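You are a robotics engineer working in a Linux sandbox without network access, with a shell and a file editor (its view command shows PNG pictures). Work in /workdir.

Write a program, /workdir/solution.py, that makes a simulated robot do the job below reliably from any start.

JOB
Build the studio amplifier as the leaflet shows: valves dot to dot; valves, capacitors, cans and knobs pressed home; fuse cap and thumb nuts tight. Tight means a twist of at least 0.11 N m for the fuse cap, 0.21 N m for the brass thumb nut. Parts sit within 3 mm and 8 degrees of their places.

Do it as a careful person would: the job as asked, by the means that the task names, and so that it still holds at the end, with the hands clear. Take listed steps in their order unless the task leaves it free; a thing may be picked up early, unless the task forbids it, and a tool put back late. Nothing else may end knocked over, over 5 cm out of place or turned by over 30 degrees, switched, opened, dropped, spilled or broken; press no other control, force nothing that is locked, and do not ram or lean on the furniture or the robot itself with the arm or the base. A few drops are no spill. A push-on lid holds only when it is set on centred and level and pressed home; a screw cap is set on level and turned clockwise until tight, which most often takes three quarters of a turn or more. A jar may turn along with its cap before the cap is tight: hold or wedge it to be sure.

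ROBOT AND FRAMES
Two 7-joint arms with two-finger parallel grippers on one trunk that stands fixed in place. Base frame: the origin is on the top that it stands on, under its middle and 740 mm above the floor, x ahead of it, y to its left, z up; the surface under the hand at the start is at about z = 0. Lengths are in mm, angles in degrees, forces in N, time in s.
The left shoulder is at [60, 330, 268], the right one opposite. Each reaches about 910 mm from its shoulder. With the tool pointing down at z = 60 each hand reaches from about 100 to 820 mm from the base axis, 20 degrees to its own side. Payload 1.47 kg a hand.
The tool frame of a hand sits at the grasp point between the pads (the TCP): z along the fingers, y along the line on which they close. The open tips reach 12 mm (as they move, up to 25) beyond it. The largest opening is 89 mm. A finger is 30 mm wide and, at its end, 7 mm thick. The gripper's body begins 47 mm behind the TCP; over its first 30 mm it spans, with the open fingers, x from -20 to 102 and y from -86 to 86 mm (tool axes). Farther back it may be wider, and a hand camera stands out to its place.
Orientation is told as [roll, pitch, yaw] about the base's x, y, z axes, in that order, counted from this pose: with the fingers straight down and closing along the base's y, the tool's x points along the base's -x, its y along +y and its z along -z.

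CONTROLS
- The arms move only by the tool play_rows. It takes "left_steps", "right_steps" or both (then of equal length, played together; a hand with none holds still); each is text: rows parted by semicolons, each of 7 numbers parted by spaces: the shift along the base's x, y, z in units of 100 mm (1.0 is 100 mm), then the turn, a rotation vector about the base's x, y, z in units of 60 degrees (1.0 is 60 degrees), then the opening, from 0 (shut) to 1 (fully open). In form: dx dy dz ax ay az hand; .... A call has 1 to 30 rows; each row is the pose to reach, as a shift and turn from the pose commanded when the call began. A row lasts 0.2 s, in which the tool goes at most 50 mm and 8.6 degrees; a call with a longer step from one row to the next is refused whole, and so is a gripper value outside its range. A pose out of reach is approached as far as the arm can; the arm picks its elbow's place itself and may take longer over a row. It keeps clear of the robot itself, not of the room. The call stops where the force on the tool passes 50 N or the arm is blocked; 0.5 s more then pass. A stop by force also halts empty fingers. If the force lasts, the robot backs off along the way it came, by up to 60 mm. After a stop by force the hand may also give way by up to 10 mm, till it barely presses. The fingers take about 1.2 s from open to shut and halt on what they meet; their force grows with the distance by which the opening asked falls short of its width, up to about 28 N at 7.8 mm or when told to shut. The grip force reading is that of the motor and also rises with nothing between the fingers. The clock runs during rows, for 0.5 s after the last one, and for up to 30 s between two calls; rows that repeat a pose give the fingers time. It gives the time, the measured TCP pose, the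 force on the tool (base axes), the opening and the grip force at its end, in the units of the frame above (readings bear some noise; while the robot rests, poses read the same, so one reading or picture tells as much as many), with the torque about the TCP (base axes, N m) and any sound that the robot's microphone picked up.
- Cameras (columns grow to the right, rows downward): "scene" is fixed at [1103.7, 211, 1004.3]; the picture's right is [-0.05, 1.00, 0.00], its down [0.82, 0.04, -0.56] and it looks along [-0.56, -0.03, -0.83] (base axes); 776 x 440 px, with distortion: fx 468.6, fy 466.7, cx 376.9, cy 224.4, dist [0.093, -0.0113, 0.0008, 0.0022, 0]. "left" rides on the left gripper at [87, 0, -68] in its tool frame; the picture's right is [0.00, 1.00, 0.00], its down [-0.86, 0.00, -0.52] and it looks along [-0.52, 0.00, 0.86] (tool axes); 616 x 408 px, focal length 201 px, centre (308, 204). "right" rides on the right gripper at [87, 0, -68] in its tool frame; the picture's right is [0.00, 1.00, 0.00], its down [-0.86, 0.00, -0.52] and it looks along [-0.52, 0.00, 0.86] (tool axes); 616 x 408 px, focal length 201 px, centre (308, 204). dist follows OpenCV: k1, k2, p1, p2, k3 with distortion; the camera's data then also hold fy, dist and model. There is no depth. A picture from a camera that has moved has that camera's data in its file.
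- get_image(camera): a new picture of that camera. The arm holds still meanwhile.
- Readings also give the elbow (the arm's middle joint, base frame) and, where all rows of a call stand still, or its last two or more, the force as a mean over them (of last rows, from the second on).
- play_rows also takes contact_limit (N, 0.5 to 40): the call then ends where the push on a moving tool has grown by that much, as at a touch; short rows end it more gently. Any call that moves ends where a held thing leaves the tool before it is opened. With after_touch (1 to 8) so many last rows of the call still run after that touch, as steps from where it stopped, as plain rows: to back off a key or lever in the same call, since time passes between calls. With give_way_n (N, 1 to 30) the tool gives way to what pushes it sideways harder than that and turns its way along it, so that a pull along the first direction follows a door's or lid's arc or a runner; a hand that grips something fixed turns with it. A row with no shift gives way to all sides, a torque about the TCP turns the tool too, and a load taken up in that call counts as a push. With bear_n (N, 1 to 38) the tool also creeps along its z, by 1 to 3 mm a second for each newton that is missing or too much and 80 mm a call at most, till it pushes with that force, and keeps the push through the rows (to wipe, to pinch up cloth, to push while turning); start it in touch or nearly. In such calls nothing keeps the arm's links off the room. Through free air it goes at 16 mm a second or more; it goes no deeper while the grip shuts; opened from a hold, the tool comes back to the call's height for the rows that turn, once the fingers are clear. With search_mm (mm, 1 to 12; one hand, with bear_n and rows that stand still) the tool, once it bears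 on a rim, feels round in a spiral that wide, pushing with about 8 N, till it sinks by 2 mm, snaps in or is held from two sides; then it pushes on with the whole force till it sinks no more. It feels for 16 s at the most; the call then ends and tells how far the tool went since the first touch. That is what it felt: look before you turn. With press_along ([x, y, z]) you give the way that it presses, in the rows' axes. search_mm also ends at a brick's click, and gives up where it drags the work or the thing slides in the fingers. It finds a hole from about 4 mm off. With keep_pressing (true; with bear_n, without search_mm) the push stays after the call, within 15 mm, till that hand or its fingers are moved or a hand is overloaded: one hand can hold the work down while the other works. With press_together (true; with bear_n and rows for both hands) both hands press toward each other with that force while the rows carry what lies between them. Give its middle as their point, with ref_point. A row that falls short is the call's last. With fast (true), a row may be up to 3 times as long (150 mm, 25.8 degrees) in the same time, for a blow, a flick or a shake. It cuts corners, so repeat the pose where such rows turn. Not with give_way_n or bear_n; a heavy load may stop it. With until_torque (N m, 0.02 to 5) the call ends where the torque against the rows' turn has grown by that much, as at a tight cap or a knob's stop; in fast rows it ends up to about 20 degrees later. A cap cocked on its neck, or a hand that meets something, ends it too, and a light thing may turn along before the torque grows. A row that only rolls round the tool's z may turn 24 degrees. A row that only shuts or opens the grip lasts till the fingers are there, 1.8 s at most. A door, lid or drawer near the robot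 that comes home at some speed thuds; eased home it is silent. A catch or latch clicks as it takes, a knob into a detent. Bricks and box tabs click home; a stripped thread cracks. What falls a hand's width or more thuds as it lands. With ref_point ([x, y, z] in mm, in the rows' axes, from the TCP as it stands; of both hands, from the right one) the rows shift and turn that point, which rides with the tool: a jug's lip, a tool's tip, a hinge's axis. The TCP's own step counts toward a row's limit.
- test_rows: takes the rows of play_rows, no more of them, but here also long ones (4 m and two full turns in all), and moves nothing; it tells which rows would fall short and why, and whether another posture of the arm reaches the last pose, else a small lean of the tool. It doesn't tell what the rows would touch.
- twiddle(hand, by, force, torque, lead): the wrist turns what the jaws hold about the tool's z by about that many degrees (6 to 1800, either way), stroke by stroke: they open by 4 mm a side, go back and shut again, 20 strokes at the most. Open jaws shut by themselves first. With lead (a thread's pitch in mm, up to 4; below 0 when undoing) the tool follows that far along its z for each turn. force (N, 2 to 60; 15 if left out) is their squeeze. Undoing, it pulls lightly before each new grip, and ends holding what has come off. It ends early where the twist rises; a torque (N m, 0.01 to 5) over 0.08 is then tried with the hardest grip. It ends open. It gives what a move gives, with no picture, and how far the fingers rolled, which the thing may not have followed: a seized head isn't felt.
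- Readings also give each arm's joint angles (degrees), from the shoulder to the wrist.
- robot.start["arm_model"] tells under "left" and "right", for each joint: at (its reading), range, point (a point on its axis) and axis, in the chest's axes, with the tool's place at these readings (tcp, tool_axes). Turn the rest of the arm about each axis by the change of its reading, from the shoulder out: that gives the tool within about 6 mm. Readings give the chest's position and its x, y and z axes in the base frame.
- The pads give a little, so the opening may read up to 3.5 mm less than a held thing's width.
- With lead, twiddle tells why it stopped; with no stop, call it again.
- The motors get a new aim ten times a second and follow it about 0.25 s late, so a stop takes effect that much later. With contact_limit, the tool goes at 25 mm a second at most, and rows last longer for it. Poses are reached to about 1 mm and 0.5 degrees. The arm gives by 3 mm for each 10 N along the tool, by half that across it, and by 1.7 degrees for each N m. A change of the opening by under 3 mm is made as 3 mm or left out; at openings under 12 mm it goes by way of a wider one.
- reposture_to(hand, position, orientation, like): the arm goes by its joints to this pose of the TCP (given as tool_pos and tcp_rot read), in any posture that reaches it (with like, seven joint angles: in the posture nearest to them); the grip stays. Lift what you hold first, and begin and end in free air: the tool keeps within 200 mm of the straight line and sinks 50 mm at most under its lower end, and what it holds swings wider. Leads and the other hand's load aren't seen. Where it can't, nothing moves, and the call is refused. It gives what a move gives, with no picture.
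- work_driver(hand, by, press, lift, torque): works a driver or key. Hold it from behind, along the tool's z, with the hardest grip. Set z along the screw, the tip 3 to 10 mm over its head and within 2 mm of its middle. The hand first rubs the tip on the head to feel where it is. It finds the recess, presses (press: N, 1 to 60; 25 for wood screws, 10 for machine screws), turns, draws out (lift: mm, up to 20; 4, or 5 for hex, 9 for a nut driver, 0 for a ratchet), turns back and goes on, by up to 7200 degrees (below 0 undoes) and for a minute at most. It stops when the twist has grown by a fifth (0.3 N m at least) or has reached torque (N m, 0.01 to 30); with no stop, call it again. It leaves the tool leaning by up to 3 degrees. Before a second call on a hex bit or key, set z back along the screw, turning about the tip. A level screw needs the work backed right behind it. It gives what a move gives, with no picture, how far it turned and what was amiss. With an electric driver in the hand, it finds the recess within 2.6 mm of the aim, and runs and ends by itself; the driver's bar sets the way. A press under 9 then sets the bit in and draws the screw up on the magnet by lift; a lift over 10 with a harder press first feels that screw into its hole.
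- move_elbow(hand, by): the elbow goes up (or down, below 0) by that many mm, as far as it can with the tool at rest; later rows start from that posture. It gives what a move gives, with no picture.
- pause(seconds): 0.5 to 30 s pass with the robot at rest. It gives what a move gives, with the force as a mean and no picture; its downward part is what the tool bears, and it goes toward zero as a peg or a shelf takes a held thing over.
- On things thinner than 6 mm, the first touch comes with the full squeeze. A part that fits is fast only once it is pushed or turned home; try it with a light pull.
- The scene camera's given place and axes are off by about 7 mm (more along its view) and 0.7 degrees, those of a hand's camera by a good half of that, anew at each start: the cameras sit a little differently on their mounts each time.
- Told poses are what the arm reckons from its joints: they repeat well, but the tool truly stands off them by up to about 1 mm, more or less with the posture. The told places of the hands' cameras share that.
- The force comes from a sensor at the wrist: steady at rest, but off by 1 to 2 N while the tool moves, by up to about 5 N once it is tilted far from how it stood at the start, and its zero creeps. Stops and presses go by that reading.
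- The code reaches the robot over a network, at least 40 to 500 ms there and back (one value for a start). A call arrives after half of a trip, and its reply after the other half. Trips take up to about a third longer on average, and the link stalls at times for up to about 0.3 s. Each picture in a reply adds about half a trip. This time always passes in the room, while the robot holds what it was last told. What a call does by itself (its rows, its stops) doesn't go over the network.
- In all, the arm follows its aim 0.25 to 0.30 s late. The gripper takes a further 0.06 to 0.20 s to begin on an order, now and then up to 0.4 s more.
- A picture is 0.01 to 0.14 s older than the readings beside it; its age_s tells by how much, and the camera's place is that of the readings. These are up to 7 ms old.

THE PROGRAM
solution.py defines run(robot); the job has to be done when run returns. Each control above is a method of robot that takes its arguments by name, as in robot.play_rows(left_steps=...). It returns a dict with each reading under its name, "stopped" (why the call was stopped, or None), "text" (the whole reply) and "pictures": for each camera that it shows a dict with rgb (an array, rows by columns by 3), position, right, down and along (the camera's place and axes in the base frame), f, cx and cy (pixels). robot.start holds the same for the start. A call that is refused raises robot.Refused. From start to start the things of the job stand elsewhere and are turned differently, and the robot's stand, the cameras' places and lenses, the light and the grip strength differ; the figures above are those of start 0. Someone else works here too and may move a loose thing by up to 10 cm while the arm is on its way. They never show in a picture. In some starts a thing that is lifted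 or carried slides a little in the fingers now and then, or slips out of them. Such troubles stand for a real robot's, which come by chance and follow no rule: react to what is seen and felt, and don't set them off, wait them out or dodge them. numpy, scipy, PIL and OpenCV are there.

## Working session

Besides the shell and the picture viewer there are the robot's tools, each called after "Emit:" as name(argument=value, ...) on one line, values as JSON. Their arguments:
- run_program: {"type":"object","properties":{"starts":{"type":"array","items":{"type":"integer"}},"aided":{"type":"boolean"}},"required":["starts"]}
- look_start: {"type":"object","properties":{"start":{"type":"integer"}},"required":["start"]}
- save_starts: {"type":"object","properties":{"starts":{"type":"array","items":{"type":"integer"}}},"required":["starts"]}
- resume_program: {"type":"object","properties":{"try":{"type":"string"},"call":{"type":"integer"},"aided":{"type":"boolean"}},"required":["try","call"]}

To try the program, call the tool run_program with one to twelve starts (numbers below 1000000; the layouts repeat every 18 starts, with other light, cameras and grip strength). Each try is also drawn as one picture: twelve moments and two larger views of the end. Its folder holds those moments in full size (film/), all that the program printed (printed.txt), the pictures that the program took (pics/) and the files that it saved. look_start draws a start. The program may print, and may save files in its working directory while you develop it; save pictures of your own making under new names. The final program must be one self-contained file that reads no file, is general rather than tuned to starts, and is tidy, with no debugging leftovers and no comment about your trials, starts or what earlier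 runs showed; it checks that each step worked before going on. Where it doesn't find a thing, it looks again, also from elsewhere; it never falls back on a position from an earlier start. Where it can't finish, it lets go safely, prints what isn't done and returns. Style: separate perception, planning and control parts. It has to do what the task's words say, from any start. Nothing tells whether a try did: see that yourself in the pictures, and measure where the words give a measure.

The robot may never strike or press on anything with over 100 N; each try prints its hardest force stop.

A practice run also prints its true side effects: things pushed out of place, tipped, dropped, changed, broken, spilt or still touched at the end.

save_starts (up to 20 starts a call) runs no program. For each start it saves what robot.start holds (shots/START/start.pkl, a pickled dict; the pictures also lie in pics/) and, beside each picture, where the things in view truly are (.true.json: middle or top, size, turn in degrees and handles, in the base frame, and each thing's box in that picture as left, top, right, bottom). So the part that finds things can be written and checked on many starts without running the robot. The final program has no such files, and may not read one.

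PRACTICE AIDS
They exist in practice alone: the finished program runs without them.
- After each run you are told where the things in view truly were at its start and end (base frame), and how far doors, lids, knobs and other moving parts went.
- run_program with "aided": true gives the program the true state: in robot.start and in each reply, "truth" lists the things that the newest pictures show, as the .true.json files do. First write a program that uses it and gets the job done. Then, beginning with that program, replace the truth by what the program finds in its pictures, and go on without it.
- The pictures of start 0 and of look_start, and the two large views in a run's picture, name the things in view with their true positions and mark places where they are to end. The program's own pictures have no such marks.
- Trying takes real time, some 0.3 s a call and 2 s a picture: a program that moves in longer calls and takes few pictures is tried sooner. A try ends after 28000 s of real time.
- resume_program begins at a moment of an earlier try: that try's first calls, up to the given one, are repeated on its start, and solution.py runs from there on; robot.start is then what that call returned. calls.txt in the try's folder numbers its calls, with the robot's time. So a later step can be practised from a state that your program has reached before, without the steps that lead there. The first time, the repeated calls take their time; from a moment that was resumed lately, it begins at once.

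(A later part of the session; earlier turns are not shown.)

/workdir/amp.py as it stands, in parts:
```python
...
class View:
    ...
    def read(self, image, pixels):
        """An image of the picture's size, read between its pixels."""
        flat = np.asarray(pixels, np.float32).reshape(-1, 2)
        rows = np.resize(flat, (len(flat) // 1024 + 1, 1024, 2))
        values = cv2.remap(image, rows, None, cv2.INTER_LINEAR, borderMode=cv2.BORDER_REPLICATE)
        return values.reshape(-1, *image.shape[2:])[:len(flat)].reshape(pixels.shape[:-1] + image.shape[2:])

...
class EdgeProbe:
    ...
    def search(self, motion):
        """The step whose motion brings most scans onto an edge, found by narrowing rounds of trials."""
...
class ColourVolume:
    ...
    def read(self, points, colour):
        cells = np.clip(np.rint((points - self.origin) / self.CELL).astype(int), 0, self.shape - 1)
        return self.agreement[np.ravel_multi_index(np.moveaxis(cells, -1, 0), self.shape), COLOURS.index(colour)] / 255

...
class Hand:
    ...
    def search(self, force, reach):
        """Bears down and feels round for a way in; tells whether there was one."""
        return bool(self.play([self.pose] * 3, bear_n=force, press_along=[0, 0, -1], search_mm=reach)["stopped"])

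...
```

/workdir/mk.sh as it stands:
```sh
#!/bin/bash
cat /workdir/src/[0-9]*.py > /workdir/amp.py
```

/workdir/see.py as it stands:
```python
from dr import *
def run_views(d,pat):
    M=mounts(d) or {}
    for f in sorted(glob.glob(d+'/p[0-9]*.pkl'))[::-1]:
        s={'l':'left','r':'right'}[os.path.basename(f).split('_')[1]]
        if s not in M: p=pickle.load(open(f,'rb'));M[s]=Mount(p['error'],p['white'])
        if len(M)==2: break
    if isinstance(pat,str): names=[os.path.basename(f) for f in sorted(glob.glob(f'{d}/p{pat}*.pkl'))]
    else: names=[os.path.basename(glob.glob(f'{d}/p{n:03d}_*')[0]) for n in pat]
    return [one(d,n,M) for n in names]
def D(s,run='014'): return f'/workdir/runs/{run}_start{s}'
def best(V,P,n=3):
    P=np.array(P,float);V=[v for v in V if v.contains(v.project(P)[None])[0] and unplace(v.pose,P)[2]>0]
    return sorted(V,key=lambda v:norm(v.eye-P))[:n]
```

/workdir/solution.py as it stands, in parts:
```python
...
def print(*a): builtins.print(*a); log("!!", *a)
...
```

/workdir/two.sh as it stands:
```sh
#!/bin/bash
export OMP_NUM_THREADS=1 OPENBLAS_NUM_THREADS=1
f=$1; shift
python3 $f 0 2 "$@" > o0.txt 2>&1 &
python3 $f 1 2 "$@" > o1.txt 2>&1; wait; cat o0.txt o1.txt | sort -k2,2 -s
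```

```bash
cd /workdir && cat src/10_geometry.py src/20_robot_shape.py; sed -n 215,300p src/40_views.py
```

```text
"""Builds the studio amplifier of the leaflet with two arms.

The file has five parts: geometry, the kit's dimensions, perception, planning and control, followed by the job itself.
Lengths are in mm and angles in degrees; a pose is a 4 x 4 matrix in the base frame unless something else is said.
"""
from contextlib import suppress
from copy import copy
from dataclasses import dataclass, field, replace
from functools import cached_property, lru_cache
from itertools import product

import cv2
import numpy as np
from scipy import ndimage
from scipy.spatial import ConvexHull
from scipy.spatial.transform import Rotation

# ======================================================================================================================
# Geometry
# ======================================================================================================================

X, Y, Z = np.eye(3)
FINGERS_DOWN = np.diag([-1.0, 1.0, -1.0])


def norm(v):
    return np.linalg.norm(v, axis=-1)


def unit(v):
    v = np.asarray(v, float)
    return v / np.maximum(norm(v), 1e-9)[..., None]


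def wrap(angle):
    return (angle + 180) % 360 - 180


def ramp(value, none, full):
    return np.clip((value - none) / (full - none), 0, 1)


def turn(axis, angle):
    """Rotation matrix about an axis."""
    return Rotation.from_rotvec(unit(axis) * angle, degrees=True).as_matrix()


def rotation_vector(matrix):
    return Rotation.from_matrix(matrix).as_rotvec(degrees=True)


def angle_between(a, b):
    return np.degrees(np.arccos(np.clip(np.sum(unit(a) * unit(b), axis=-1), -1, 1)))


def bearing(v):
    """Direction of a vector seen from above."""
    return np.degrees(np.arctan2(v[1], v[0]))


def spokes(angles):
    """Level unit vectors at these bearings."""
    a = np.radians(angles)
    return np.stack([np.cos(a), np.sin(a), np.zeros_like(a)], axis=-1)


def pose_of(position=(0, 0, 0), axes=np.eye(3)):
    pose = np.eye(4)
    pose[:3, :3], pose[:3, 3] = axes, position
    return pose


def place(pose, points):
    """Points of a body's own frame in the frame that its pose is given in."""
    return np.asarray(points, float) @ pose[:3, :3].T + pose[:3, 3]


def unplace(pose, points):
    return (np.asarray(points, float) - pose[:3, 3]) @ pose[:3, :3]


def inverse(pose):
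    return pose_of(-pose[:3, 3] @ pose[:3, :3], pose[:3, :3].T)


def shifted(pose, shift):
    return pose_of(pose[:3, 3] + shift, pose[:3, :3])


def swung(pose, rotation, centre):
    """The pose turned about a point."""
    return pose_of(rotation @ (pose[:3, 3] - centre) + centre, rotation @ pose[:3, :3])


def spun(pose, angle):
    """The pose turned about its own z."""
    return pose @ pose_of(axes=turn(Z, angle))


def pose_gap(a, b):
    """How far apart two poses are, counting a degree as a mm."""
    return max(norm(a[:3, 3] - b[:3, 3]), norm(rotation_vector(a[:3, :3] @ b[:3, :3].T)))


def least_turn(a, b):
    """The smallest rotation that takes direction a to direction b."""
    axis = np.cross(a, b)
    if norm(axis) < 1e-9:
        axis = np.cross(a, X if abs(a[0]) < 0.9 else Y)
    return turn(axis, angle_between(a, b))


def tool_axes(heading, lean=0.0):
    """A tool that points down with its camera behind the fingers; leaning swings the fingers forward."""
    return turn(Z, heading) @ turn(Y, -lean) @ FINGERS_DOWN


def heading_of(tool):
    return bearing(tool[:3, 1]) - 90


@dataclass(eq=False)
class Solid:
    """An upright prism of its own frame with rounded sides: a box, or a cylinder if rounded all the way."""
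    pose: np.ndarray
    half: np.ndarray
    rounding: float = 0.0

    @staticmethod
    def box(low, high):
        low, high = np.array(low, float), np.array(high, float)
        return Solid(pose_of((low + high) / 2), (high - low) / 2)

    @staticmethod
    def cylinder(x, y, bottom, top, radius):
        return Solid(pose_of((x, y, (bottom + top) / 2)), np.array([radius, radius, (top - bottom) / 2]), radius)

    @staticmethod
    def rod(start, end, radius):
        pose = pose_of(start, least_turn(Z, end - start))
        return Solid.cylinder(0, 0, -radius, norm(end - start) + radius, radius).placed(pose)

    @property
    def top(self):
        return self.pose[2, 3] + np.abs(self.pose[2, :3]) @ self.half

    def placed(self, pose):
        return Solid(pose @ self.pose, self.half, self.rounding)

    def distance(self, points):
        """Signed distance from the surface, below zero inside."""
        q = np.abs(unplace(self.pose, points))
        a, b = q[..., 0] - (self.half[0] - self.rounding), q[..., 1] - (self.half[1] - self.rounding)
        side = np.hypot(np.maximum(a, 0), np.maximum(b, 0)) + np.minimum(np.maximum(a, b), 0) - self.rounding
        end = q[..., 2] - self.half[2]
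        return np.hypot(np.maximum(side, 0), np.maximum(end, 0)) + np.minimum(np.maximum(side, end), 0)

    def entry(self, eye, points):
        """At what share of the way from the eye to each point the solid begins; infinite if the line misses it."""
        origin = unplace(self.pose, eye)
        ray = unplace(self.pose, points) - origin
        ray = np.where(np.abs(ray) < 1e-9, 1e-9, ray)
        a, b = (-self.half - origin) / ray, (self.half - origin) / ray
        enter, leave = np.minimum(a, b).max(axis=-1), np.maximum(a, b).min(axis=-1)
        if self.rounding:
            square = ray[..., 0] ** 2 + ray[..., 1] ** 2
            middle = -(ray[..., :2] @ origin[:2]) / square
            reach = np.sqrt(np.maximum(middle ** 2 - (origin[:2] @ origin[:2] - self.rounding ** 2) / square, 0))
            enter, leave = np.maximum(enter, middle - reach), np.minimum(leave, middle + reach)
        return np.where((enter < leave) & (leave > 0), enter, np.inf)

    def skin(self, spacing):
        """Points all over the surface of the enclosing box."""
        ticks = [np.linspace(-h, h, int(np.ceil(2 * h / spacing)) + 1) for h in self.half]
        grid = np.stack(np.meshgrid(*ticks), axis=-1).reshape(-1, 3)
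        grid = grid[np.isclose(np.abs(grid), self.half).any(axis=1)]
        if self.rounding:
            grid[:, :2] *= np.minimum(1, self.rounding / np.maximum(norm(grid[:, :2]), 1e-9))[:, None]
        return place(self.pose, grid)


def clearance(solids, points, horizon=40.0):
    """Distance of each point from the nearest solid, as far as the horizon."""
    flat = points.reshape(-1, 3)
    least = np.full(len(flat), float(horizon))
    low, high = flat.min(axis=0, initial=np.inf), flat.max(axis=0, initial=-np.inf)
    for solid in solids:
        extent = np.abs(solid.pose[:3, :3]) @ solid.half + horizon
        if (solid.pose[:3, 3] + extent < low).any() or (solid.pose[:3, 3] - extent > high).any():
            continue
        near = np.flatnonzero(np.abs(flat[:, 2] - solid.pose[2, 3]) < extent[2])
        near = near[(np.abs(flat[near, :2] - solid.pose[:2, 3]) < extent[:2]).all(axis=1)]
        least[near] = np.minimum(least[near], solid.distance(flat[near]))
    return least.reshape(points.shape[:-1])


def free_range(solids, eye, points):
    """How far the eye sees toward each point before a solid begins."""
    share = np.full(points.shape[:-1], np.inf)
    for solid in solids:
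        share = np.minimum(share, solid.entry(eye, points))
    return share * norm(points - eye)


# ======================================================================================================================
# Dimensions: the robot
# ======================================================================================================================

FULL_OPENING = 88.8
CAMERA_IN_TOOL = np.array([87.3, 0.0, -68.0])
CAMERA_TILT = 31.1                                   # between the fingers and the hand camera's line of sight
SHOULDERS = {"left": np.array([60.0, 330.0, 268.0]), "right": np.array([60.0, -330.0, 268.0])}

MAST = [Solid.cylinder(-2, 0, 0, 44, 50),            # between the arms: foot, neck, bracket and tube
        Solid.box((-45, -32, 40), (38, 32, 90)),
        Solid.box((-142, -30, 85), (69, 30, 112)),
        Solid.cylinder(0, 0, 0, 700, 30).placed(pose_of((-4, 0, 110), turn(Y, -17)))]
COLUMNS = [Solid.cylinder(x, y, 0, 330, 68) for x, y, _ in SHOULDERS.values()]
BENCH = Solid.box((-1500, -1500, -100), (1500, 1500, 0))


def fingertip(opening):
    """How far the fingers reach beyond the TCP at an opening."""
    return 55 * np.sqrt(1 - ((opening - 18) / 110) ** 2) - 30


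def finger_solids(opening):
    """The two fingers with their links, in the tool's frame."""
    tip, pad = fingertip(opening), opening / 2
    steps = [(15, 0, 7, tip - 12, tip), (15, 0, 12, tip - 37, tip - 12), (15, 3, 22, tip - 50, tip - 37),
             (19, 8, 41, -77, tip - 50)]
    return [Solid.box((-x, min(s * (pad + a), s * (pad + b)), low), (x, max(s * (pad + a), s * (pad + b)), high))
            for x, a, b, low, high in steps for s in (-1, 1)]


HAND_SOLIDS = [Solid.box((-20, -50, -77), (20, 50, -47)),        # palm
               Solid.box((-33, -54, -150), (33, 54, -72)),       # housing
               Solid.box((-62, -21, -135), (-33, 21, -82)),      # the box on its front
               Solid.box((20, -38, -90), (66, 38, -47)),         # the camera's bracket
               Solid.box((66, -26, -100), (104, 26, -47)),       # camera
               Solid.box((33, -15, -150), (95, 15, -90)),        # the camera's stalk
               Solid.cylinder(0, 0, -280, -150, 52)]             # wrist


def spot_chassis(views):
    """A rough pose of the chassis from the pattern of its rings, or None."""
    cell, (x0, x1, y0, y1) = 2.5, (-100, 1000, -650, 750)
    plane = np.stack(np.meshgrid(np.arange(x0, x1, cell), np.arange(y0, y1, cell), [PLATE], indexing="ij"), -1)[:, :, 0]
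    radius = np.hypot(*np.mgrid[-11:12, -11:12]) * cell
    ring = cv2.GaussianBlur(1 - ((radius > RING_RADII[0]) & (radius < RING_RADII[1])).astype(np.float32), (0, 0), 0.8)
    best_score, best_pose = 0.33, None
    for view in views:
        pixels = view.project(plane)
        flat = view.read(view.rgb.min(axis=2).astype(np.float32), pixels)
        flat[:, ::2] += 4                               # keeps blank regions from matching anything
        likeness = np.pad(cv2.matchTemplate(flat, ring, cv2.TM_CCOEFF_NORMED), 11) * view.contains(pixels)
        likeness = ndimage.maximum_filter(np.maximum(likeness, 0), 3)
        peaks = np.argwhere((likeness > 0.3) & (likeness == ndimage.maximum_filter(likeness, 9)))
        peaks = peaks[np.argsort(-likeness[tuple(peaks.T)])[:400]]
        rings = np.array([(x, y, 0) for x, y in OPEN_RINGS + DRIVER_SOCKETS], float)
        for yaw, anchor in product(range(0, 360, 2), rings[2:5]):
            cells = peaks[:, None] + np.rint(((rings - anchor) @ turn(Z, yaw).T)[:, :2] / cell).astype(int)
            scores = likeness[tuple(np.moveaxis(np.clip(cells, 0, np.array(likeness.shape) - 1), -1, 0))].mean(axis=1)
            if len(scores) and scores.max() > best_score:
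                middle = plane[tuple(peaks[scores.argmax()])] * (1, 1, 0) - turn(Z, yaw) @ anchor
                best_score, best_pose = scores.max(), pose_of(middle, turn(Z, yaw))
    return best_pose


def fit_fixture(fixture, views, solids, doubt, calibrate=False):
    """Fits a fixture by its edges; with views from all round, also the mount of their camera."""
    body = freedom([doubt * X, doubt * Y], [doubt / 3 * Z])
    mount = freedom(3 * np.eye(3), 0.5 * np.eye(3)) if calibrate else freedom()
    reaches = (14, 8, 4, 3) if doubt > 5 else (6, 3)
    return fit_outline(fixture.edges.facing, fixture.pose, views, [*solids, *fixture.solids], body, reaches, mount)


def white_of(chassis, views):
    """The colour that a camera gives to white, judged by the cream of the bare plate."""
    spots = place(chassis.pose, [(x, y, PLATE) for x in range(-40, 130, 10) for y in (-38, 34)])
    colours = np.concatenate([view.at(view.rgb, spots[view.sees(spots, chassis.solids)]) for view in views])
    return np.median(colours, axis=0) / (1.05, 1.0, 0.9)


def spot_trays(views, solids):
    """A rough pose for each of the two wooden trays that shows."""
    cell = 5.0
    plane = np.stack(np.meshgrid(np.arange(-100, 1100, cell), np.arange(-650, 800, cell), [TRAY_TOP], indexing="ij"), -1)[:, :, 0]
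    votes, seen = np.zeros(plane.shape[:2]), np.full(plane.shape[:2], 1e-12)
    for view in views:
        weight = view.sees(plane, solids) / norm(plane - view.eye) ** 2
        wood, grey = np.moveaxis(view.at(view.colours, plane)[..., [COLOURS.index("wood"), COLOURS.index("metal")]] / 255, -1, 0)
        votes, seen = votes + weight * (wood - grey), seen + weight
    wood = np.clip(2 * votes / seen, -1, 1).astype(np.float32)
    around = np.stack([*np.mgrid[-45:46, -45:46] * cell, np.zeros((91, 91))], axis=-1)
    found = []
    for fixture, yaw in product((VALVE_TRAY, SMALL_TRAY), range(0, 180, 3)):
        beyond = (np.abs(around @ turn(Z, yaw)) - fixture.shapes[0].half)[..., :2].max(axis=-1)
        inner, outer = (beyond < 0) & (beyond > -20), (beyond > 0) & (beyond < 20)
        pattern = inner / inner.sum() + 0.5 * (beyond < 0) / (beyond < 0).sum() - 1.5 * outer / outer.sum()
        scores = cv2.filter2D(wood, -1, pattern.astype(np.float32), borderType=cv2.BORDER_CONSTANT) / 3
        best = np.unravel_index(scores.argmax(), scores.shape)
        found.append((scores[best], fixture, pose_of(plane[best] * (1, 1, 0), turn(Z, yaw))))
    guesses = {}
    for score, fixture, pose in sorted(found, key=lambda entry: -entry[0]):
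        if score > 0.3 and all(norm(other[:3, 3] - pose[:3, 3]) > 200 for other in guesses.values()):
            guesses.setdefault(fixture, pose)
    return guesses


def fit_tray(fixture, guess, views, solids):
    """The tray where its rim and holes show best. What lies on it may hide a strip, so it is also tried crosswise
    from each corner."""
    def best(poses):
        fits = [fit_fixture(fixture.at(pose), views, solids, 8) for pose in poses]
        return max(fits, key=lambda fit: fit.support).pose

    pose, half = best(spun(guess, yaw) for yaw in (0, -8, 8)), fixture.shapes[0].half
    crosswise = [spun(pose @ pose_of((half[1] - half[0]) * np.r_[corner, 0]), 90) for corner in product((-1, 1), repeat=2)]
    return fixture.at(best(spun(pose, yaw) for pose in (pose, *crosswise) for yaw in (0, 180)))
```

```bash
cd /workdir && cat src/60_planning.py src/70_control.py
```

```text
# ======================================================================================================================
# Planning: reach and paths
# ======================================================================================================================

class Linkage:
    """An arm's joints, worked out for many postures at once."""

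    def __init__(self, model, chest):
        self.zero, self.range = np.array(model["at"]), np.array(model["range"])
        self.points, self.axes = np.array(model["point"]) + chest, unit(model["axis"])
        self.tool = pose_of(np.array(model["tcp"]) + chest, Rotation.from_matrix(np.array(model["tool_axes"]).T).as_matrix())
        self.roll = np.sign(self.axes[6] @ self.tool[:3, 2])

    def forward(self, joints):
        """Tool poses, and a point on each joint's axis with its direction."""
        chain, points, axes = np.tile(np.eye(4), (len(joints), 1, 1)), [], []
        for point, axis, angles in zip(self.points, self.axes, (joints - self.zero).T):
            points.append(chain[:, :3, :3] @ point + chain[:, :3, 3])
            axes.append(chain[:, :3, :3] @ axis)
            link = np.tile(np.eye(4), (len(joints), 1, 1))
            link[:, :3, :3] = Rotation.from_rotvec(np.radians(angles)[:, None] * axis).as_matrix()
            link[:, :3, 3] = point - link[:, :3, :3] @ point
            chain = chain @ link
        return chain @ self.tool, np.stack(points, axis=1), np.stack(axes, axis=1)

    def solve(self, joints, goals, rounds, elbow_up=False):
        """Postures near the given ones that reach the goals, and by how much (mm) they miss."""
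        limits = self.range + (4, -4)
        limits[3] = (36, 177)                           # keeps the elbow from folding or stretching all the way
        for done in range(rounds + 1):
            tools, points, axes = self.forward(joints)
            twist = Rotation.from_matrix(goals[:, :3, :3] @ tools[:, :3, :3].transpose(0, 2, 1)).as_rotvec()
            error = np.hstack([(goals[:, :3, 3] - tools[:, :3, 3]) / 300, twist])
            if done == rounds or (not elbow_up and np.abs(error).max() < 1e-3):
                break
            slope = np.concatenate([np.cross(axes, tools[:, None, :3, 3] - points) / 300, axes], axis=2)
            if elbow_up:
                slope[:, 2] = 0
            gram = slope.transpose(0, 2, 1) @ slope + 2e-3 * np.eye(6)
            step = (slope @ np.linalg.solve(gram, error[..., None]))[..., 0]
            joints = joints + np.degrees(step) / np.maximum(1, np.abs(step).max(axis=1) / 0.5)[:, None]
            if elbow_up:
                joints[:, 6] = wrap(joints[:, 6])
                limits[6] = (-180, 180)
            joints = np.clip(joints, *limits.T)
        return joints, 300 * norm(error)

    def posture_for(self, goals):
        """The posture with the elbow up for each goal, and whether it reaches the goal with room to spare."""
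        goals = np.asarray(goals)
        wrist = goals[:, :3, 3] - 200 * goals[:, :3, 2] - self.points[0]
        joints = np.tile([0.0, -10, 0, 80, 0, 80, 0], (len(goals), 1))
        joints[:, 0] = bearing(wrist.T) * np.sign(self.axes[0, 2])
        local = self.forward(joints)[0][:, :3, :3].transpose(0, 2, 1) @ goals[:, :3, :3]
        joints[:, 6] = self.roll * np.degrees(np.arctan2(local[:, 1, 0] - local[:, 0, 1], local[:, 0, 0] + local[:, 1, 1]))
        joints, miss = self.solve(joints, goals, 14, elbow_up=True)
        easy = (np.abs(joints[:, 6]) < 165) & (np.abs(joints[:, 4]) < 150) & (joints[:, 5] > 15)
        return joints, (miss < 1) & easy & (self.shoulder_gap(goals) > 0)

    @staticmethod
    def strain(joints):
        """From 0 to 1, how near the elbow comes to being folded or stretched, or the wrist to being straight."""
        return np.max([ramp(joints[:, 3], 166, 177), ramp(joints[:, 3], 46, 36), ramp(joints[:, 5], 30, 15)], axis=0)

    def shoulder_gap(self, tools):
        """How far the hand's camera and the wrist stay from the shoulders' uprights, beyond what the robot insists on."""
        own, other = self.points[0, :2], self.points[0, :2] * (1, -1)
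        camera, wrist = (tools[:, :2, :3] @ point + tools[:, :2, 3] for point in (CAMERA_IN_TOOL, -200 * Z))
        return np.min([norm(camera - own) - 165, norm(wrist - own) - 165, norm(camera - other) - 175, norm(wrist - other) - 192], axis=0)

    def forearm_clearance(self, joints, solids):
        points = self.forward(joints)[1]
        along = np.linspace(0, 1, 7)[:, None]
        forearm = points[:, None, 3] * (1 - along) + points[:, None, 5] * along
        return clearance([solid for solid in solids if solid not in COLUMNS], forearm, 80).min(axis=1) - 55


@lru_cache(maxsize=None)
def hand_skin(opening):
    """Points on the fingers and on the rest of the hand, in the tool's frame."""
    fingers = finger_solids(opening)
    return (np.concatenate([solid.skin(7) for solid in fingers[:6]]),
            np.concatenate([solid.skin(11 if solid.half[2] < 30 else 18) for solid in fingers[6:] + HAND_SOLIDS]))


def hand_clearance(tools, opening, solids, load=()):
    """For each tool pose, the room round the hand and round what it holds (solids in the tool's frame)."""
    tools = np.asarray(tools)
    fingers, body = hand_skin(round(opening))
    points = np.concatenate([body, fingers, *(solid.skin(9) for solid in load)])
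    room = clearance(solids, points @ tools[:, :3, :3].transpose(0, 2, 1) + tools[:, None, :3, 3], 30)
    room[:, :len(body)] -= 3
    return room.min(axis=1)


def glide(start, goal, stride, swing, long_way=False, round_about=None):
    """Evenly spaced poses from after the start to the goal, turning about the vertical by the short or the long way,
    along a straight line or an arc round a point."""
    yaw = wrap(heading_of(goal) - heading_of(start))
    if long_way:
        yaw -= np.copysign(360, yaw)
    rest = rotation_vector(start[:3, :3].T @ turn(Z, -yaw) @ goal[:3, :3])
    centre = np.zeros(3) if round_about is None else round_about
    near, far = start[:3, 3] - centre, goal[:3, 3] - centre
    arc = 0 if round_about is None else bearing(far) - bearing(near)
    far = turn(Z, -arc) @ far
    length = np.hypot(norm(far - near), np.radians(arc) * max(norm(near[:2]), norm(far[:2])))
    count = max(1, int(np.ceil(max(length / stride, np.hypot(yaw, norm(rest)) / swing))))
    return [pose_of(centre + turn(Z, share * arc) @ (near + share * (far - near)),
                    turn(Z, share * yaw) @ start[:3, :3] @ Rotation.from_rotvec(share * rest, degrees=True).as_matrix())
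            for share in np.arange(1, count + 1) / count]


def lifted(linkage, tool, height):
    """The pose raised to a height, and drawn toward the shoulder or pushed from it if it is out of reach there."""
    top = shifted(tool, max(0, height - tool[2, 3]) * Z)
    inward = unit((linkage.points[0] - top[:3, 3]) * (1, 1, 0))
    options = [shifted(top, distance * inward) for distance in (0, 20, -30, 45, -60, 80, -100, 120, 160, 210)]
    return options[int(np.argmax(linkage.posture_for(options)[1]))]


def plumb(tool):
    """The pose with the fingers straight down."""
    return pose_of(tool[:3, 3], least_turn(tool[:3, 2], -Z) @ tool[:3, :3])


def routes(linkage, start, goal, lowest):
    """The corners of ways from start to goal, the simplest first: straight, over the top, and over the top with the
    fingers down."""
    if lowest <= min(start[2, 3], goal[2, 3]):
        yield [goal]
    heights = max(start[2, 3], goal[2, 3], lowest) + np.array([0, 50, 110, 190])
    for height in heights:
        yield [lifted(linkage, start, height), lifted(linkage, goal, height), goal]
    if max(pose_gap(pose, plumb(pose)) for pose in (start, goal)) > 5:
        for height, rise in product(heights, (0, 70)):
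            tops = [lifted(linkage, plumb(pose), height) for pose in (start, goal)]
            yield [shifted(start, rise * Z), *tops, shifted(goal, rise * Z), goal]


def plan_path(linkage, joints, start, goal, opening, solids, load, lowest=0.0):
    """Legs of poses from start to goal that keep clear of the solids and that the arm can follow, or None."""
    needed = min(14, hand_clearance([start, goal], opening, solids, load).min() - 1.5)
    for corners in routes(linkage, start, goal, lowest):
        pairs = [(here, there) for here, there in zip([start] + corners, corners) if not np.allclose(here, there)]
        if not pairs:
            return []
        yaws = [abs(wrap(heading_of(there) - heading_of(here))) for here, there in pairs]
        for long_way in (False, True)[:1 + (max(yaws) > 1)]:
            legs = [glide(here, there, 22, 9, long_way and yaw == max(yaws), linkage.points[0])
                    for (here, there), yaw in zip(pairs, yaws)]
            poses = [pose for leg in legs for pose in leg]
            postures = follow(linkage, joints, poses)
            gaps = linkage.shoulder_gap(np.array([start, *poses]))
            if postures is not None and gaps.min() > min(-8, gaps[0] - 2) and postures[-1, 5] * np.sign(joints[5]) > 0:
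                if (linkage.forearm_clearance(postures, solids).min() > 0
                        and hand_clearance(poses, opening, solids, load).min() >= needed):
                    return legs
                break
    return None


def follow(linkage, joints, poses):
    """The postures that the arm takes along these poses, or None if it falls short."""
    postures = [np.array([joints], float)]
    for pose in poses:
        posture, miss = linkage.solve(postures[-1], pose[None], 4)
        if miss[0] > 8:
            return None
        postures.append(posture)
    return np.concatenate(postures[1:])


def camera_on(target, distance, heading, elevation, lean=None):
    """The tool pose whose camera looks at the target along this heading, down by this elevation."""
    sight = turn(Z, heading) @ turn(Y, elevation) @ X
    axes = tool_axes(heading, 90 - elevation - CAMERA_TILT if lean is None else lean)
    return pose_of(target - distance * sight - axes @ CAMERA_IN_TOOL, axes)


def first_free(linkage, tools, opening, solids, room=15, load=()):
    """The first of these tool poses that the arm can take with this much room, or None."""
    if len(tools):
        joints, reachable = linkage.posture_for(tools)
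        for tool in np.array(tools)[reachable & (linkage.forearm_clearance(joints, solids) > 12)]:
            if hand_clearance([tool], opening, solids, load)[0] >= room:
                return tool
    return None


def fanned(angle, step, count):
    """An angle, followed by its neighbours on either side."""
    return angle + step * np.array(sorted(range(-count, count + 1), key=abs))


def overviews(centre, heading, distance):
    """Poses from which a hand's camera sees the surroundings of a point, the best first."""
    return [camera_on(centre, distance, angle, elevation, lean)
            for elevation, lean in ((66, 0), (75, 0), (70, -10), (66, 14), (84, -10)) for angle in fanned(heading, 15, 2)]


def close_ups(point, heading, solids):
    """Poses from which a hand's camera sees a point from nearby and aslant, the best first."""
    options = [(abs(angle - heading) / 15 + abs(elevation - 47) / 8 + (distance - 165) / 25 + aside / 25,
                camera_on(point, distance, angle, elevation, 90 - elevation - aside))
               for angle, elevation, distance, aside in product(fanned(heading, 18, 4), (37, 47, 57, 68), (165, 205, 250), (8, 30))]
    tools = np.array([tool for _, tool in sorted(options, key=lambda option: option[0])])
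    eyes = tools[:, :3, :3] @ CAMERA_IN_TOOL + tools[:, :3, 3]
    return tools[free_range(solids, point, eyes) > norm(eyes - point)]

# ======================================================================================================================
# Control: the hands
# ======================================================================================================================

TRAVEL_HEIGHT, RESTING_HEIGHT = 230.0, 400.0
SIDE_GIVE = 0.2              # mm by which a hand is steered for each newton that pushes it sideways
SPLAY = 0.19                 # mm by which a hand moves away from its shoulder for each newton that it bears


class Setback(Exception):
    """A step did not go as planned; looking again and retrying may mend it."""


class Impasse(Setback):
    """A step did not go as planned, and retrying would only do harm."""


class Hand:
    """One arm with its gripper and camera. Rows are reckoned from the pose that was last measured."""

    def __init__(self, robot, side):
        self.robot, self.side = robot, side
        self.linkage = Linkage(robot.start["arm_model"][side], np.array(robot.start["chest position"]))
        self.mount = Mount()
        self.reading = robot.start
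        self.order = min(1.0, self.opening / FULL_OPENING)
        self.load = None         # the part in the fingers, in the tool's frame
        self.taken = None        # the load as it was taken, or as it came to rest after it slid
        self.snapped = False     # whether the load has been heard to snap home
        self.idle_twist = 0.0    # what the wrist reads while the load hangs free

    def value(self, name):
        return np.array(self.reading[f"{self.side}_{name}"], float)

    @property
    def pose(self):
        axes = Rotation.from_euler("xyz", self.value("tcp_rot"), degrees=True).as_matrix() @ FINGERS_DOWN
        return pose_of(self.value("tool_pos"), axes)

    @property
    def joints(self):
        return self.value("joint angles")

    @property
    def opening(self):
        return float(self.value("width"))

    @property
    def twist(self):
        """The torque on the tool about the vertical."""
        return self.value("wrist_torque")[2] - self.idle_twist

    @property
    def held(self):
        return replace(self.load, pose=self.pose @ self.load.pose)

    @property
    def foot_height(self):
        """The height of the load's foot, at its higher end if it is askew."""
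        pose = self.held.pose
        return pose[2, 3] + abs(pose[2, 0]) * self.load.kind.solids[0].half[0]

    @property
    def cargo(self):
        return self.load.solids if self.load else []

    @property
    def solids(self):
        """The room that the arm takes up."""
        points = self.linkage.forward(self.joints[None])[1][0]
        links = [Solid.rod(points[1], points[3], 60), Solid.rod(points[3], points[5], 55)]
        return links + [solid.placed(self.pose) for solid in HAND_SOLIDS + finger_solids(self.opening) + self.cargo]

    @property
    def resting(self):
        return self.off(rest_pose(self.side)) < 20

    def holds(self, load):
        return 0.6 * load.span < self.opening < load.span + 3.5

    def off(self, goal):
        return pose_gap(self.pose, goal)

    def call(self, control, **arguments):
        try:
            reply = getattr(self.robot, control)(**arguments)
        except self.robot.Refused as refusal:
            raise Setback(f"the robot refused a move: {refusal}") from None
        self.reading = {**self.reading, **reply}
        return reply

    def play(self, poses, opening=None, **options):
        """Plays the poses as rows, in as many calls as it takes; returns the last reply."""
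        if opening is not None:
            self.order = float(np.clip(opening / FULL_OPENING, 0, 1))
        origin, poses = self.pose, list(poses)
        while True:
            rows = []
            for pose in poses[:30]:
                twist = rotation_vector(pose[:3, :3] @ origin[:3, :3].T)
                if norm(twist) > 152:
                    break
                rows.append([*(pose[:3, 3] - origin[:3, 3]) / 100, *twist / 60, self.order])
            text = ";".join(" ".join(f"{number:.5f}" for number in row) for row in rows)
            reply = self.call("play_rows", **{f"{self.side}_steps": text}, **options)
            self.snapped |= "heard: snap" in reply["text"]
            if self.load and "left the tool" in reply["text"]:
                self.grip(0)
            if self.load and not self.holds(self.load):
                raise Setback(f"the {self.load.kind.name} slipped out of the fingers")
            origin, poses = poses[len(rows) - 1], poses[len(rows):]
            if reply["stopped"] or not poses:
                return reply

    def line(self, goal, stride=30):
        if self.play(glide(self.pose, goal, stride, 8))["stopped"]:
            raise Setback("the hand was stopped on its way")

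    def settle(self, goal, within=0.3):
        for _ in range(2):
            if self.off(goal) > within:
                self.line(goal)

    def touch(self, goal, force, stride=3):
        """Moves toward a pose till something pushes back with this force; tells whether something did."""
        return bool(self.play(glide(self.pose, goal, stride, 8), contact_limit=force)["stopped"])

    def tare(self):
        self.idle_twist = self.value("wrist_torque")[2]

    def search(self, force, reach):
        """Bears down and feels round for a way in; tells whether there was one."""
        return bool(self.play([self.pose] * 3, bear_n=force, press_along=[0, 0, -1], search_mm=reach)["stopped"])

    def nestle(self, force):
        """Bears down, giving way to whatever guides the load."""
        self.play([self.pose] * 8, bear_n=force, press_along=[0, 0, -1], give_way_n=2)

    def push(self, force, axes):
        """Bears straight down with this force, steering so that the arm's own give puts no side load on the work."""
        felt, outward = self.value("contact_force"), unit((self.pose[:3, 3] - SHOULDERS[self.side]) * (1, 1, 0))
        aside = SIDE_GIVE * felt * (1, 1, 0) - SPLAY * (force - felt[2]) * outward
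        self.play([pose_of(self.pose[:3, 3] + aside, axes)] * 4, bear_n=force, press_along=[0, 0, -1])

    def roll(self, centre, angle, step=20, **options):
        """Turns about the vertical through a point; tells whether something stopped it."""
        tool = self.pose
        if angle_between(tool[:3, 2], -Z) > 1.5 or norm((tool[:3, 3] - centre)[:2]) > 4:
            step = min(step, 8)
        angles = np.linspace(0, angle, int(np.ceil(abs(angle) / step)) + 1)[1:]
        return len(angles) > 0 and bool(self.play([swung(tool, turn(Z, a), centre) for a in angles], **options)["stopped"])

    def withdraw(self, distance=STANDOFF):
        self.line(backed(self.pose, distance), 20)

    def grip(self, opening):
        self.play([self.pose], opening)

    def take(self, load):
        """Shuts the fingers on a part, given in the tool's frame; tells whether they have it."""
        self.grip(0)
        if self.holds(load):
            self.load, self.taken, self.snapped = load, load.pose, False
        return self.load is not None

    def reorient(self, angle):
        """Takes note that the load is turned by this much about its axis from what was thought."""
        self.load.pose, self.taken, self.load.oriented = spun(self.load.pose, angle), spun(self.taken, angle), True

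    def release(self, slack=9):
        self.load = None
        self.grip(self.opening + slack)

    def sweep(self, legs, opening=None):
        """Runs quickly through the legs of a planned path, resting at its corners."""
        rows = [pose for leg in legs for pose in [*leg[1:-1:2], leg[-1], leg[-1]]]
        if rows and self.play(rows, opening, fast=True)["stopped"]:
            raise Setback("the hand was stopped on its way")

    def reposture(self, goal):
        """Goes to a pose in free air in the posture with the elbow up; tells whether the arm found a way."""
        orientation = Rotation.from_matrix(goal[:3, :3] @ FINGERS_DOWN).as_euler("xyz", degrees=True)
        try:
            self.call("reposture_to", hand=self.side, position=goal[:3, 3].tolist(), orientation=orientation.tolist(),
                      like=self.linkage.posture_for([goal])[0][0].tolist())
        except Setback:
            return False
        return True

    def path_to(self, goal, solids, opening=None, lowest=0.0):
        width = max(self.opening, opening or 0)
        return plan_path(self.linkage, self.joints, self.pose, goal, width, solids, self.cargo, lowest)

    def unwind(self, goal, solids):
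        """Goes up, and by its joints to a pose high over a goal."""
        outward = np.sign(SHOULDERS[self.side][1]) * Y
        start = shifted(self.pose, 40 * outward * (self.pose[:3, 3] @ outward < -100))
        top, high = (lifted(self.linkage, plumb(pose), RESTING_HEIGHT) for pose in (start, goal))
        legs = self.path_to(top, solids)
        if legs is None:
            self.touch(lifted(self.linkage, start, RESTING_HEIGHT), 8, stride=5)
        else:
            self.sweep(legs)
        if self.pose[2, 3] > RESTING_HEIGHT - 80 and not self.reposture(high) and self.reposture(rest_pose(self.side)):
            self.reposture(high)

    def travel(self, goal, solids, opening, lowest):
        """Goes round or over the solids to a pose in free air, changing the arm's posture on the way if need be."""
        for again in (False, True):
            legs = self.path_to(goal, solids, opening, lowest)
            if again or legs is None or abs(self.joints[2]) > 35 or self.joints[5] < 0:
                self.unwind(goal, solids)
                legs = self.path_to(goal, solids, opening, lowest)
            if legs is None:
                raise Setback("there is no clear way for the hand")
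            self.sweep(legs, opening)
            if self.off(goal) < 8 and (again or abs(self.joints[2]) < 65):
                return
        raise Setback("the arm falls short")

    def view(self, picture=None):
        picture = picture or self.call("get_image", camera=self.side)["pictures"][self.side]
        blind = [solid.placed(self.pose) for solid in finger_solids(self.opening) + HAND_SOLIDS[:2]]
        return View(picture, self.mount, blind)


class Arms:
    """The two hands, kept clear of the things on the bench and of each other."""

    def __init__(self, robot, bench):
        self.hands, self.bench = {side: Hand(robot, side) for side in SHOULDERS}, bench

    def other(self, hand):
        return next(other for other in self.hands.values() if other is not hand)

    def obstacles(self, hand):
        return self.bench.obstacles() + self.other(hand).solids

    def use(self, side):
        """A hand, once the other one is out of its way."""
        self.park(self.other(self.hands[side]))
        return self.hands[side]

    def park(self, hand):
        if not hand.resting:
            hand.travel(rest_pose(hand.side), self.obstacles(hand), None, RESTING_HEIGHT)

    def go(self, hand, goal, opening=None):
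        """Takes a hand to a pose: straight there if that is nearly above or below it, else high over the bench."""
        hop = pose_gap(shifted(hand.pose, (goal[2, 3] - hand.pose[2, 3]) * Z), goal) < 25
        hand.travel(goal, self.obstacles(hand), opening, RESTING_HEIGHT if hand.resting else 0 if hop else TRAVEL_HEIGHT)

    def look(self, hand, tools, floor=0.0):
        """A view from the first of these poses that the hand can get to above this floor, or None."""
        solids = [*self.obstacles(hand), Solid.box((-200, -900, -50), (1200, 900, floor))]
        opening = hand.opening if hand.load else FULL_OPENING
        tool = first_free(hand.linkage, tools, opening, solids, load=hand.cargo)
        if tool is None:
            return None
        try:
            self.go(hand, tool, None if hand.load else opening)
        except Setback:
            if hand.load:
                raise
            return None
        view = hand.view()
        view.blind += hand.held.solids if hand.load else []
        return view
```

```bash
cd /workdir && cat m0.txt m1.txt | cut -c1-190; export OMP_NUM_THREADS=1 OPENBLAS_NUM_THREADS=1; timeout 500 ./two.sh c14.py | cut -c1-150
```

```text
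0 t1099 calls475 pics103 short0 [5, 5] [5, 5] knoR1 [70, 270] capR2 capR2 driR1 shiR1 recR1 outR1 outR1 valR1 [300, 300] [270, 270]
1 t1127 calls489 pics106 short0 [5, 5] [5, 5] knoR1 [60, 270] capR2 shiR1 recR3 outR1 valR2 [300, 300] [270, 270]
2 t1041 calls462 pics97 short0 [5, 5] [5, 5] knoR1 [10, 270] capR2 capR1 driR1 shiR2 recR1 outR2 valR1 [300, 300] [280, 280]
3 t1168 calls501 pics112 short0 [5, 5] [5, 5] knoR1 knoR1 knoR1 [10, 270] capR2 capR2 driR1 driR2 shiR2 recR4 outR2 valR1 [300, 300] [280, 290]
4 t1218 calls520 pics118 short4 [5, 5] [5, 5] knoR1 knoR1 knoR1 [10, 270] capR2 capR3 driR3 shiR1 shiR1 recR3 outR1 outR1 [300, 300] [270, 270]
5 t1156 calls498 pics112 short0 [5, 5] [5, 5] knoR1 [10, 270] capR1 [capacitor: Setback: there is no clear way for the hand.] capR5 shiR1 recR2 outR1 valR1 [300, 300] [290, 280]
6 t1122 calls497 pics103 short2 [5, 5] [5, 5] fusR1 [10, 270] capR1 driR1 driR3 shiR1 recR3 outR1 valR1 [300, 300] [300, 290]
7 t1181 calls517 pics111 short0 [5, 5] [5, 5] knoR1 [10, 270] capR3 driR3 driR2 shiR1 recR2 outR2 [300, 300] [300, 290]
8 t1133 calls492 pics108 short1 [5, 5] [5, 5] knoR1 knoR1 [60, 270] capR1 capR1 driR2 driR1 shiR2 recR1 outR1 [300, 300] [300, 280]
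9 t1162 calls513 pics112 short0 [5, 5] [5, 5] knoR1 [60, 270] capR1 driR1 recR2 outR2 [290, 290] [260, 260]
10 t1113 calls490 pics106 short0 [5, 5] [5, 5] knoR1 [10, 270] capR3 capR3 driR1 shiR1 shiR1 recR3 outR1 [290, 290] [290, 280]
11 t1076 calls474 pics102 short0 [5, 5] [5, 5] knoR1 [10, 270] capR3 driR3 driR1 shiR1 recR1 valR1 [300, 300] [270, 270]
12 t1200 calls514 pics114 short0 [5, 5] [5, 5] knoR1 knoR1 [60, 270] capR1 driR3 driR1 shiR2 recR3 outR2 outR1 valR1 [300, 300] [270, 270]
13 t1245 calls536 pics117 short0 [5, 5] [5, 5] knoR1 knoR1 knoR1 [10, 270] capR2 capR3 driR2 shiR2 recR1 outR1 [290, 290] [270, 270]
14 t1054 calls478 pics97 short0 [5, 5] [5, 5] knoR1 [10, 270] capR1 capR1 shiR1 shiR1 recR1 outR1 valR1 [290, 290] [270, 280] thuR1
15 t1099 calls481 pics102 short0 [5, 5] [5, 5] [10, 270] capR1 capR1 driR3 driR2 shiR1 recR3 outR2 [300, 300] [280, 290]
16 t1157 calls507 pics109 short0 [5, 5] [5, 5] knoR2 fusR1 [80, 230] capR2 driR1 shiR1 shiR1 recR2 outR1 outR1 [300, 300] [270, 270] thuR1
17 t1143 calls490 pics106 short0 [5, 5] [5, 5] knoR1 [60, 270] capR3 capR3 driR2 driR2 shiR1 recR2 outR2 [300, 300] [290, 280]
101.3 acitor tilt90 0.50:e1/0 -> 0.48/0.36:e1/0 20+3s
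92.2 acitor tilt90 0.48:e1/1 -> 0.61/0.36:e0/1 19+3s
93.2 acitor tilt90  0+0s
96.2 acitor tilt90 0.46:e2/1 -> 0.55/0.36:e0/0 17+3s
101.1 fuse tilt90 0.48:e1/1 0.23:e235/90 0.19:e8/0 -> 0.49/0.24:e1/1 12+1s
95.1 fuse tilt0 0.58:e1/0 0.28:e170/0 0.21:e17/0 -> 0.55/0.24:e1/0 10+0s
97.1 fuse tilt90 0.44:e1/0 0.28:e261/90 0.25:e11/0 -> 0.39/0.24:e1/1 11+1s
91.1 fuse tilt90 0.53:e1/0 0.28:e73/90 0.22:e16/0 -> 0.51/0.24:e2/0 14+1s
93.1 fuse tilt145 0.39:e1/1 0.22:e268/35 0.18:e637/35 10+0s
99.1 fuse tilt0 0.51:e1/1 0.28:e156/0 0.25:e16/0 -> 0.53/0.24:e1/1 8+0s
100.3 guard tilt0 0.81:e1/0 -> 0.48/0.4:e1/0 2+0s
100.1 knob tilt88 0.38:e3/7 -> 0.53/0.38:e1/2 12+2s
90.1 knob tilt180 0.30:e2/5 -> 0.58/0.38:e1/0 12+1s
94.1 knob tilt0 0.70:e1/0 -> 0.60/0.38:e1/0 11+0s
96.1 knob tilt88 0.37:e1/8 -> 0.48/0.38:e1/2 12+2s
92.1 knob tilt88 0.58:e1/5 -> 0.62/0.38:e1/1 12+2s
98.1 knob tilt0 0.52:e1/2 -> 0.73/0.38:e1/1 7+0s
100.2 ld_can tilt89 0.34:e2/1 -> 0.55/0.31:e1/1 22+3s
93.3 ld_can tilt90 0.54:e1/0 0.49:e1/1 -> 0.56/0.31:e2/1 17+3s
95.2 ld_can tilt90  8+0s
98.3 ld_can tilt0 0.41:e2/0 -> 0.60/0.31:e1/0 10+0s
92.4 mb_nut tilt? 0.68:notruth 0.16:notruth 11+0s
100.4 mb_nut tilt? 0.46:notruth -> 0.57/0.22:notruth [460.  -0.   8.] [ 0.  0. -1.] 12+0s
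95.4 mb_nut tilt? 0.56:notruth 10+0s
99.3 mb_nut tilt? 0.57:notruth 0.15:notruth -> 0.45/0.22:notruth [333. 159.  58.] [0. 0. 1.] 8+0s
91.2 se_cap tilt0 0.58:e1/1 8+0s
98.2 se_cap tilt90 0.59:e1/0 -> 0.66/0.36:e1/0 11+2s
101.2 se_cap tilt89 0.69:e1/3 -> 0.64/0.36:e1/4 13+3s
94.2 se_cap tilt0 0.60:e2/1 -> 0.42/0.36:e1/1 11+0s
94.3 valve tilt134  10+0s
95.3 valve tilt109 0.26:e2/0 -> 0.32/0.23:e2/0 15+3s
97.3 valve tilt92 0.42:e1/0 0.29:e104/3 16+0s
98.4 valve tilt85 0.37:e1/1 -> 0.30/0.23:e2/1 18+3s
99.2 valve tilt92 0.23:e14/2 -> 0.39/0.25:e1/1 13+2s
101.4 valve tilt0 0.48:e1/1 -> 0.36/0.25:e1/1 19+0s
92.3 valve tilt90 0.35:e3/1 -> 0.53/0.23:e2/0 17+3s
94.4 valve tilt0 0.48:e2/0 -> 0.40/0.23:e1/0 15+0s
97.2 valve tilt92 0.48:e1/1 -> 0.44/0.25:e1/1 16+2s
```

```bash
cd /workdir && ./mk.sh && cp -r src src_017 && cp amp.py solution.py && python3 - <<'E'
import ast,re,collections
s=open('/workdir/solution.py').read();t=ast.parse(s)
names=collections.Counter(re.findall(r'[A-Za-z_][A-Za-z_0-9]*',s))
for n in ast.walk(t):
    if isinstance(n,(ast.FunctionDef,ast.ClassDef)) and names[n.name]<2 and not n.name.startswith('__'): print('unused',n.name)
    if isinstance(n,ast.Name) and isinstance(n.ctx,ast.Store) and names[n.id]<2: print('unused var',n.id,n.lineno)
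    if isinstance(n,ast.alias) and names[n.asname or n.name]<2: print('unused import',n.name)
print(len(s.split('\n')),'lines; longest',max(map(len,s.split('\n'))), sum(len(l)>130 for l in s.split('\n')))
print([l for l in s.split('\n') if re.search(r'open\(|pickle|truth|start \d|trial run|debug|TODO',l)])
print([l.strip() for l in s.split('\n') if 'print(' in l])
E
```

```text
2718 lines; longest 139 5
[]
['print(f"Setback: {setback}.")', 'print("Not done: " + ", ".join(kind.name for kind, _ in undone) + "." if undone else "The amplifier is built.")']
```

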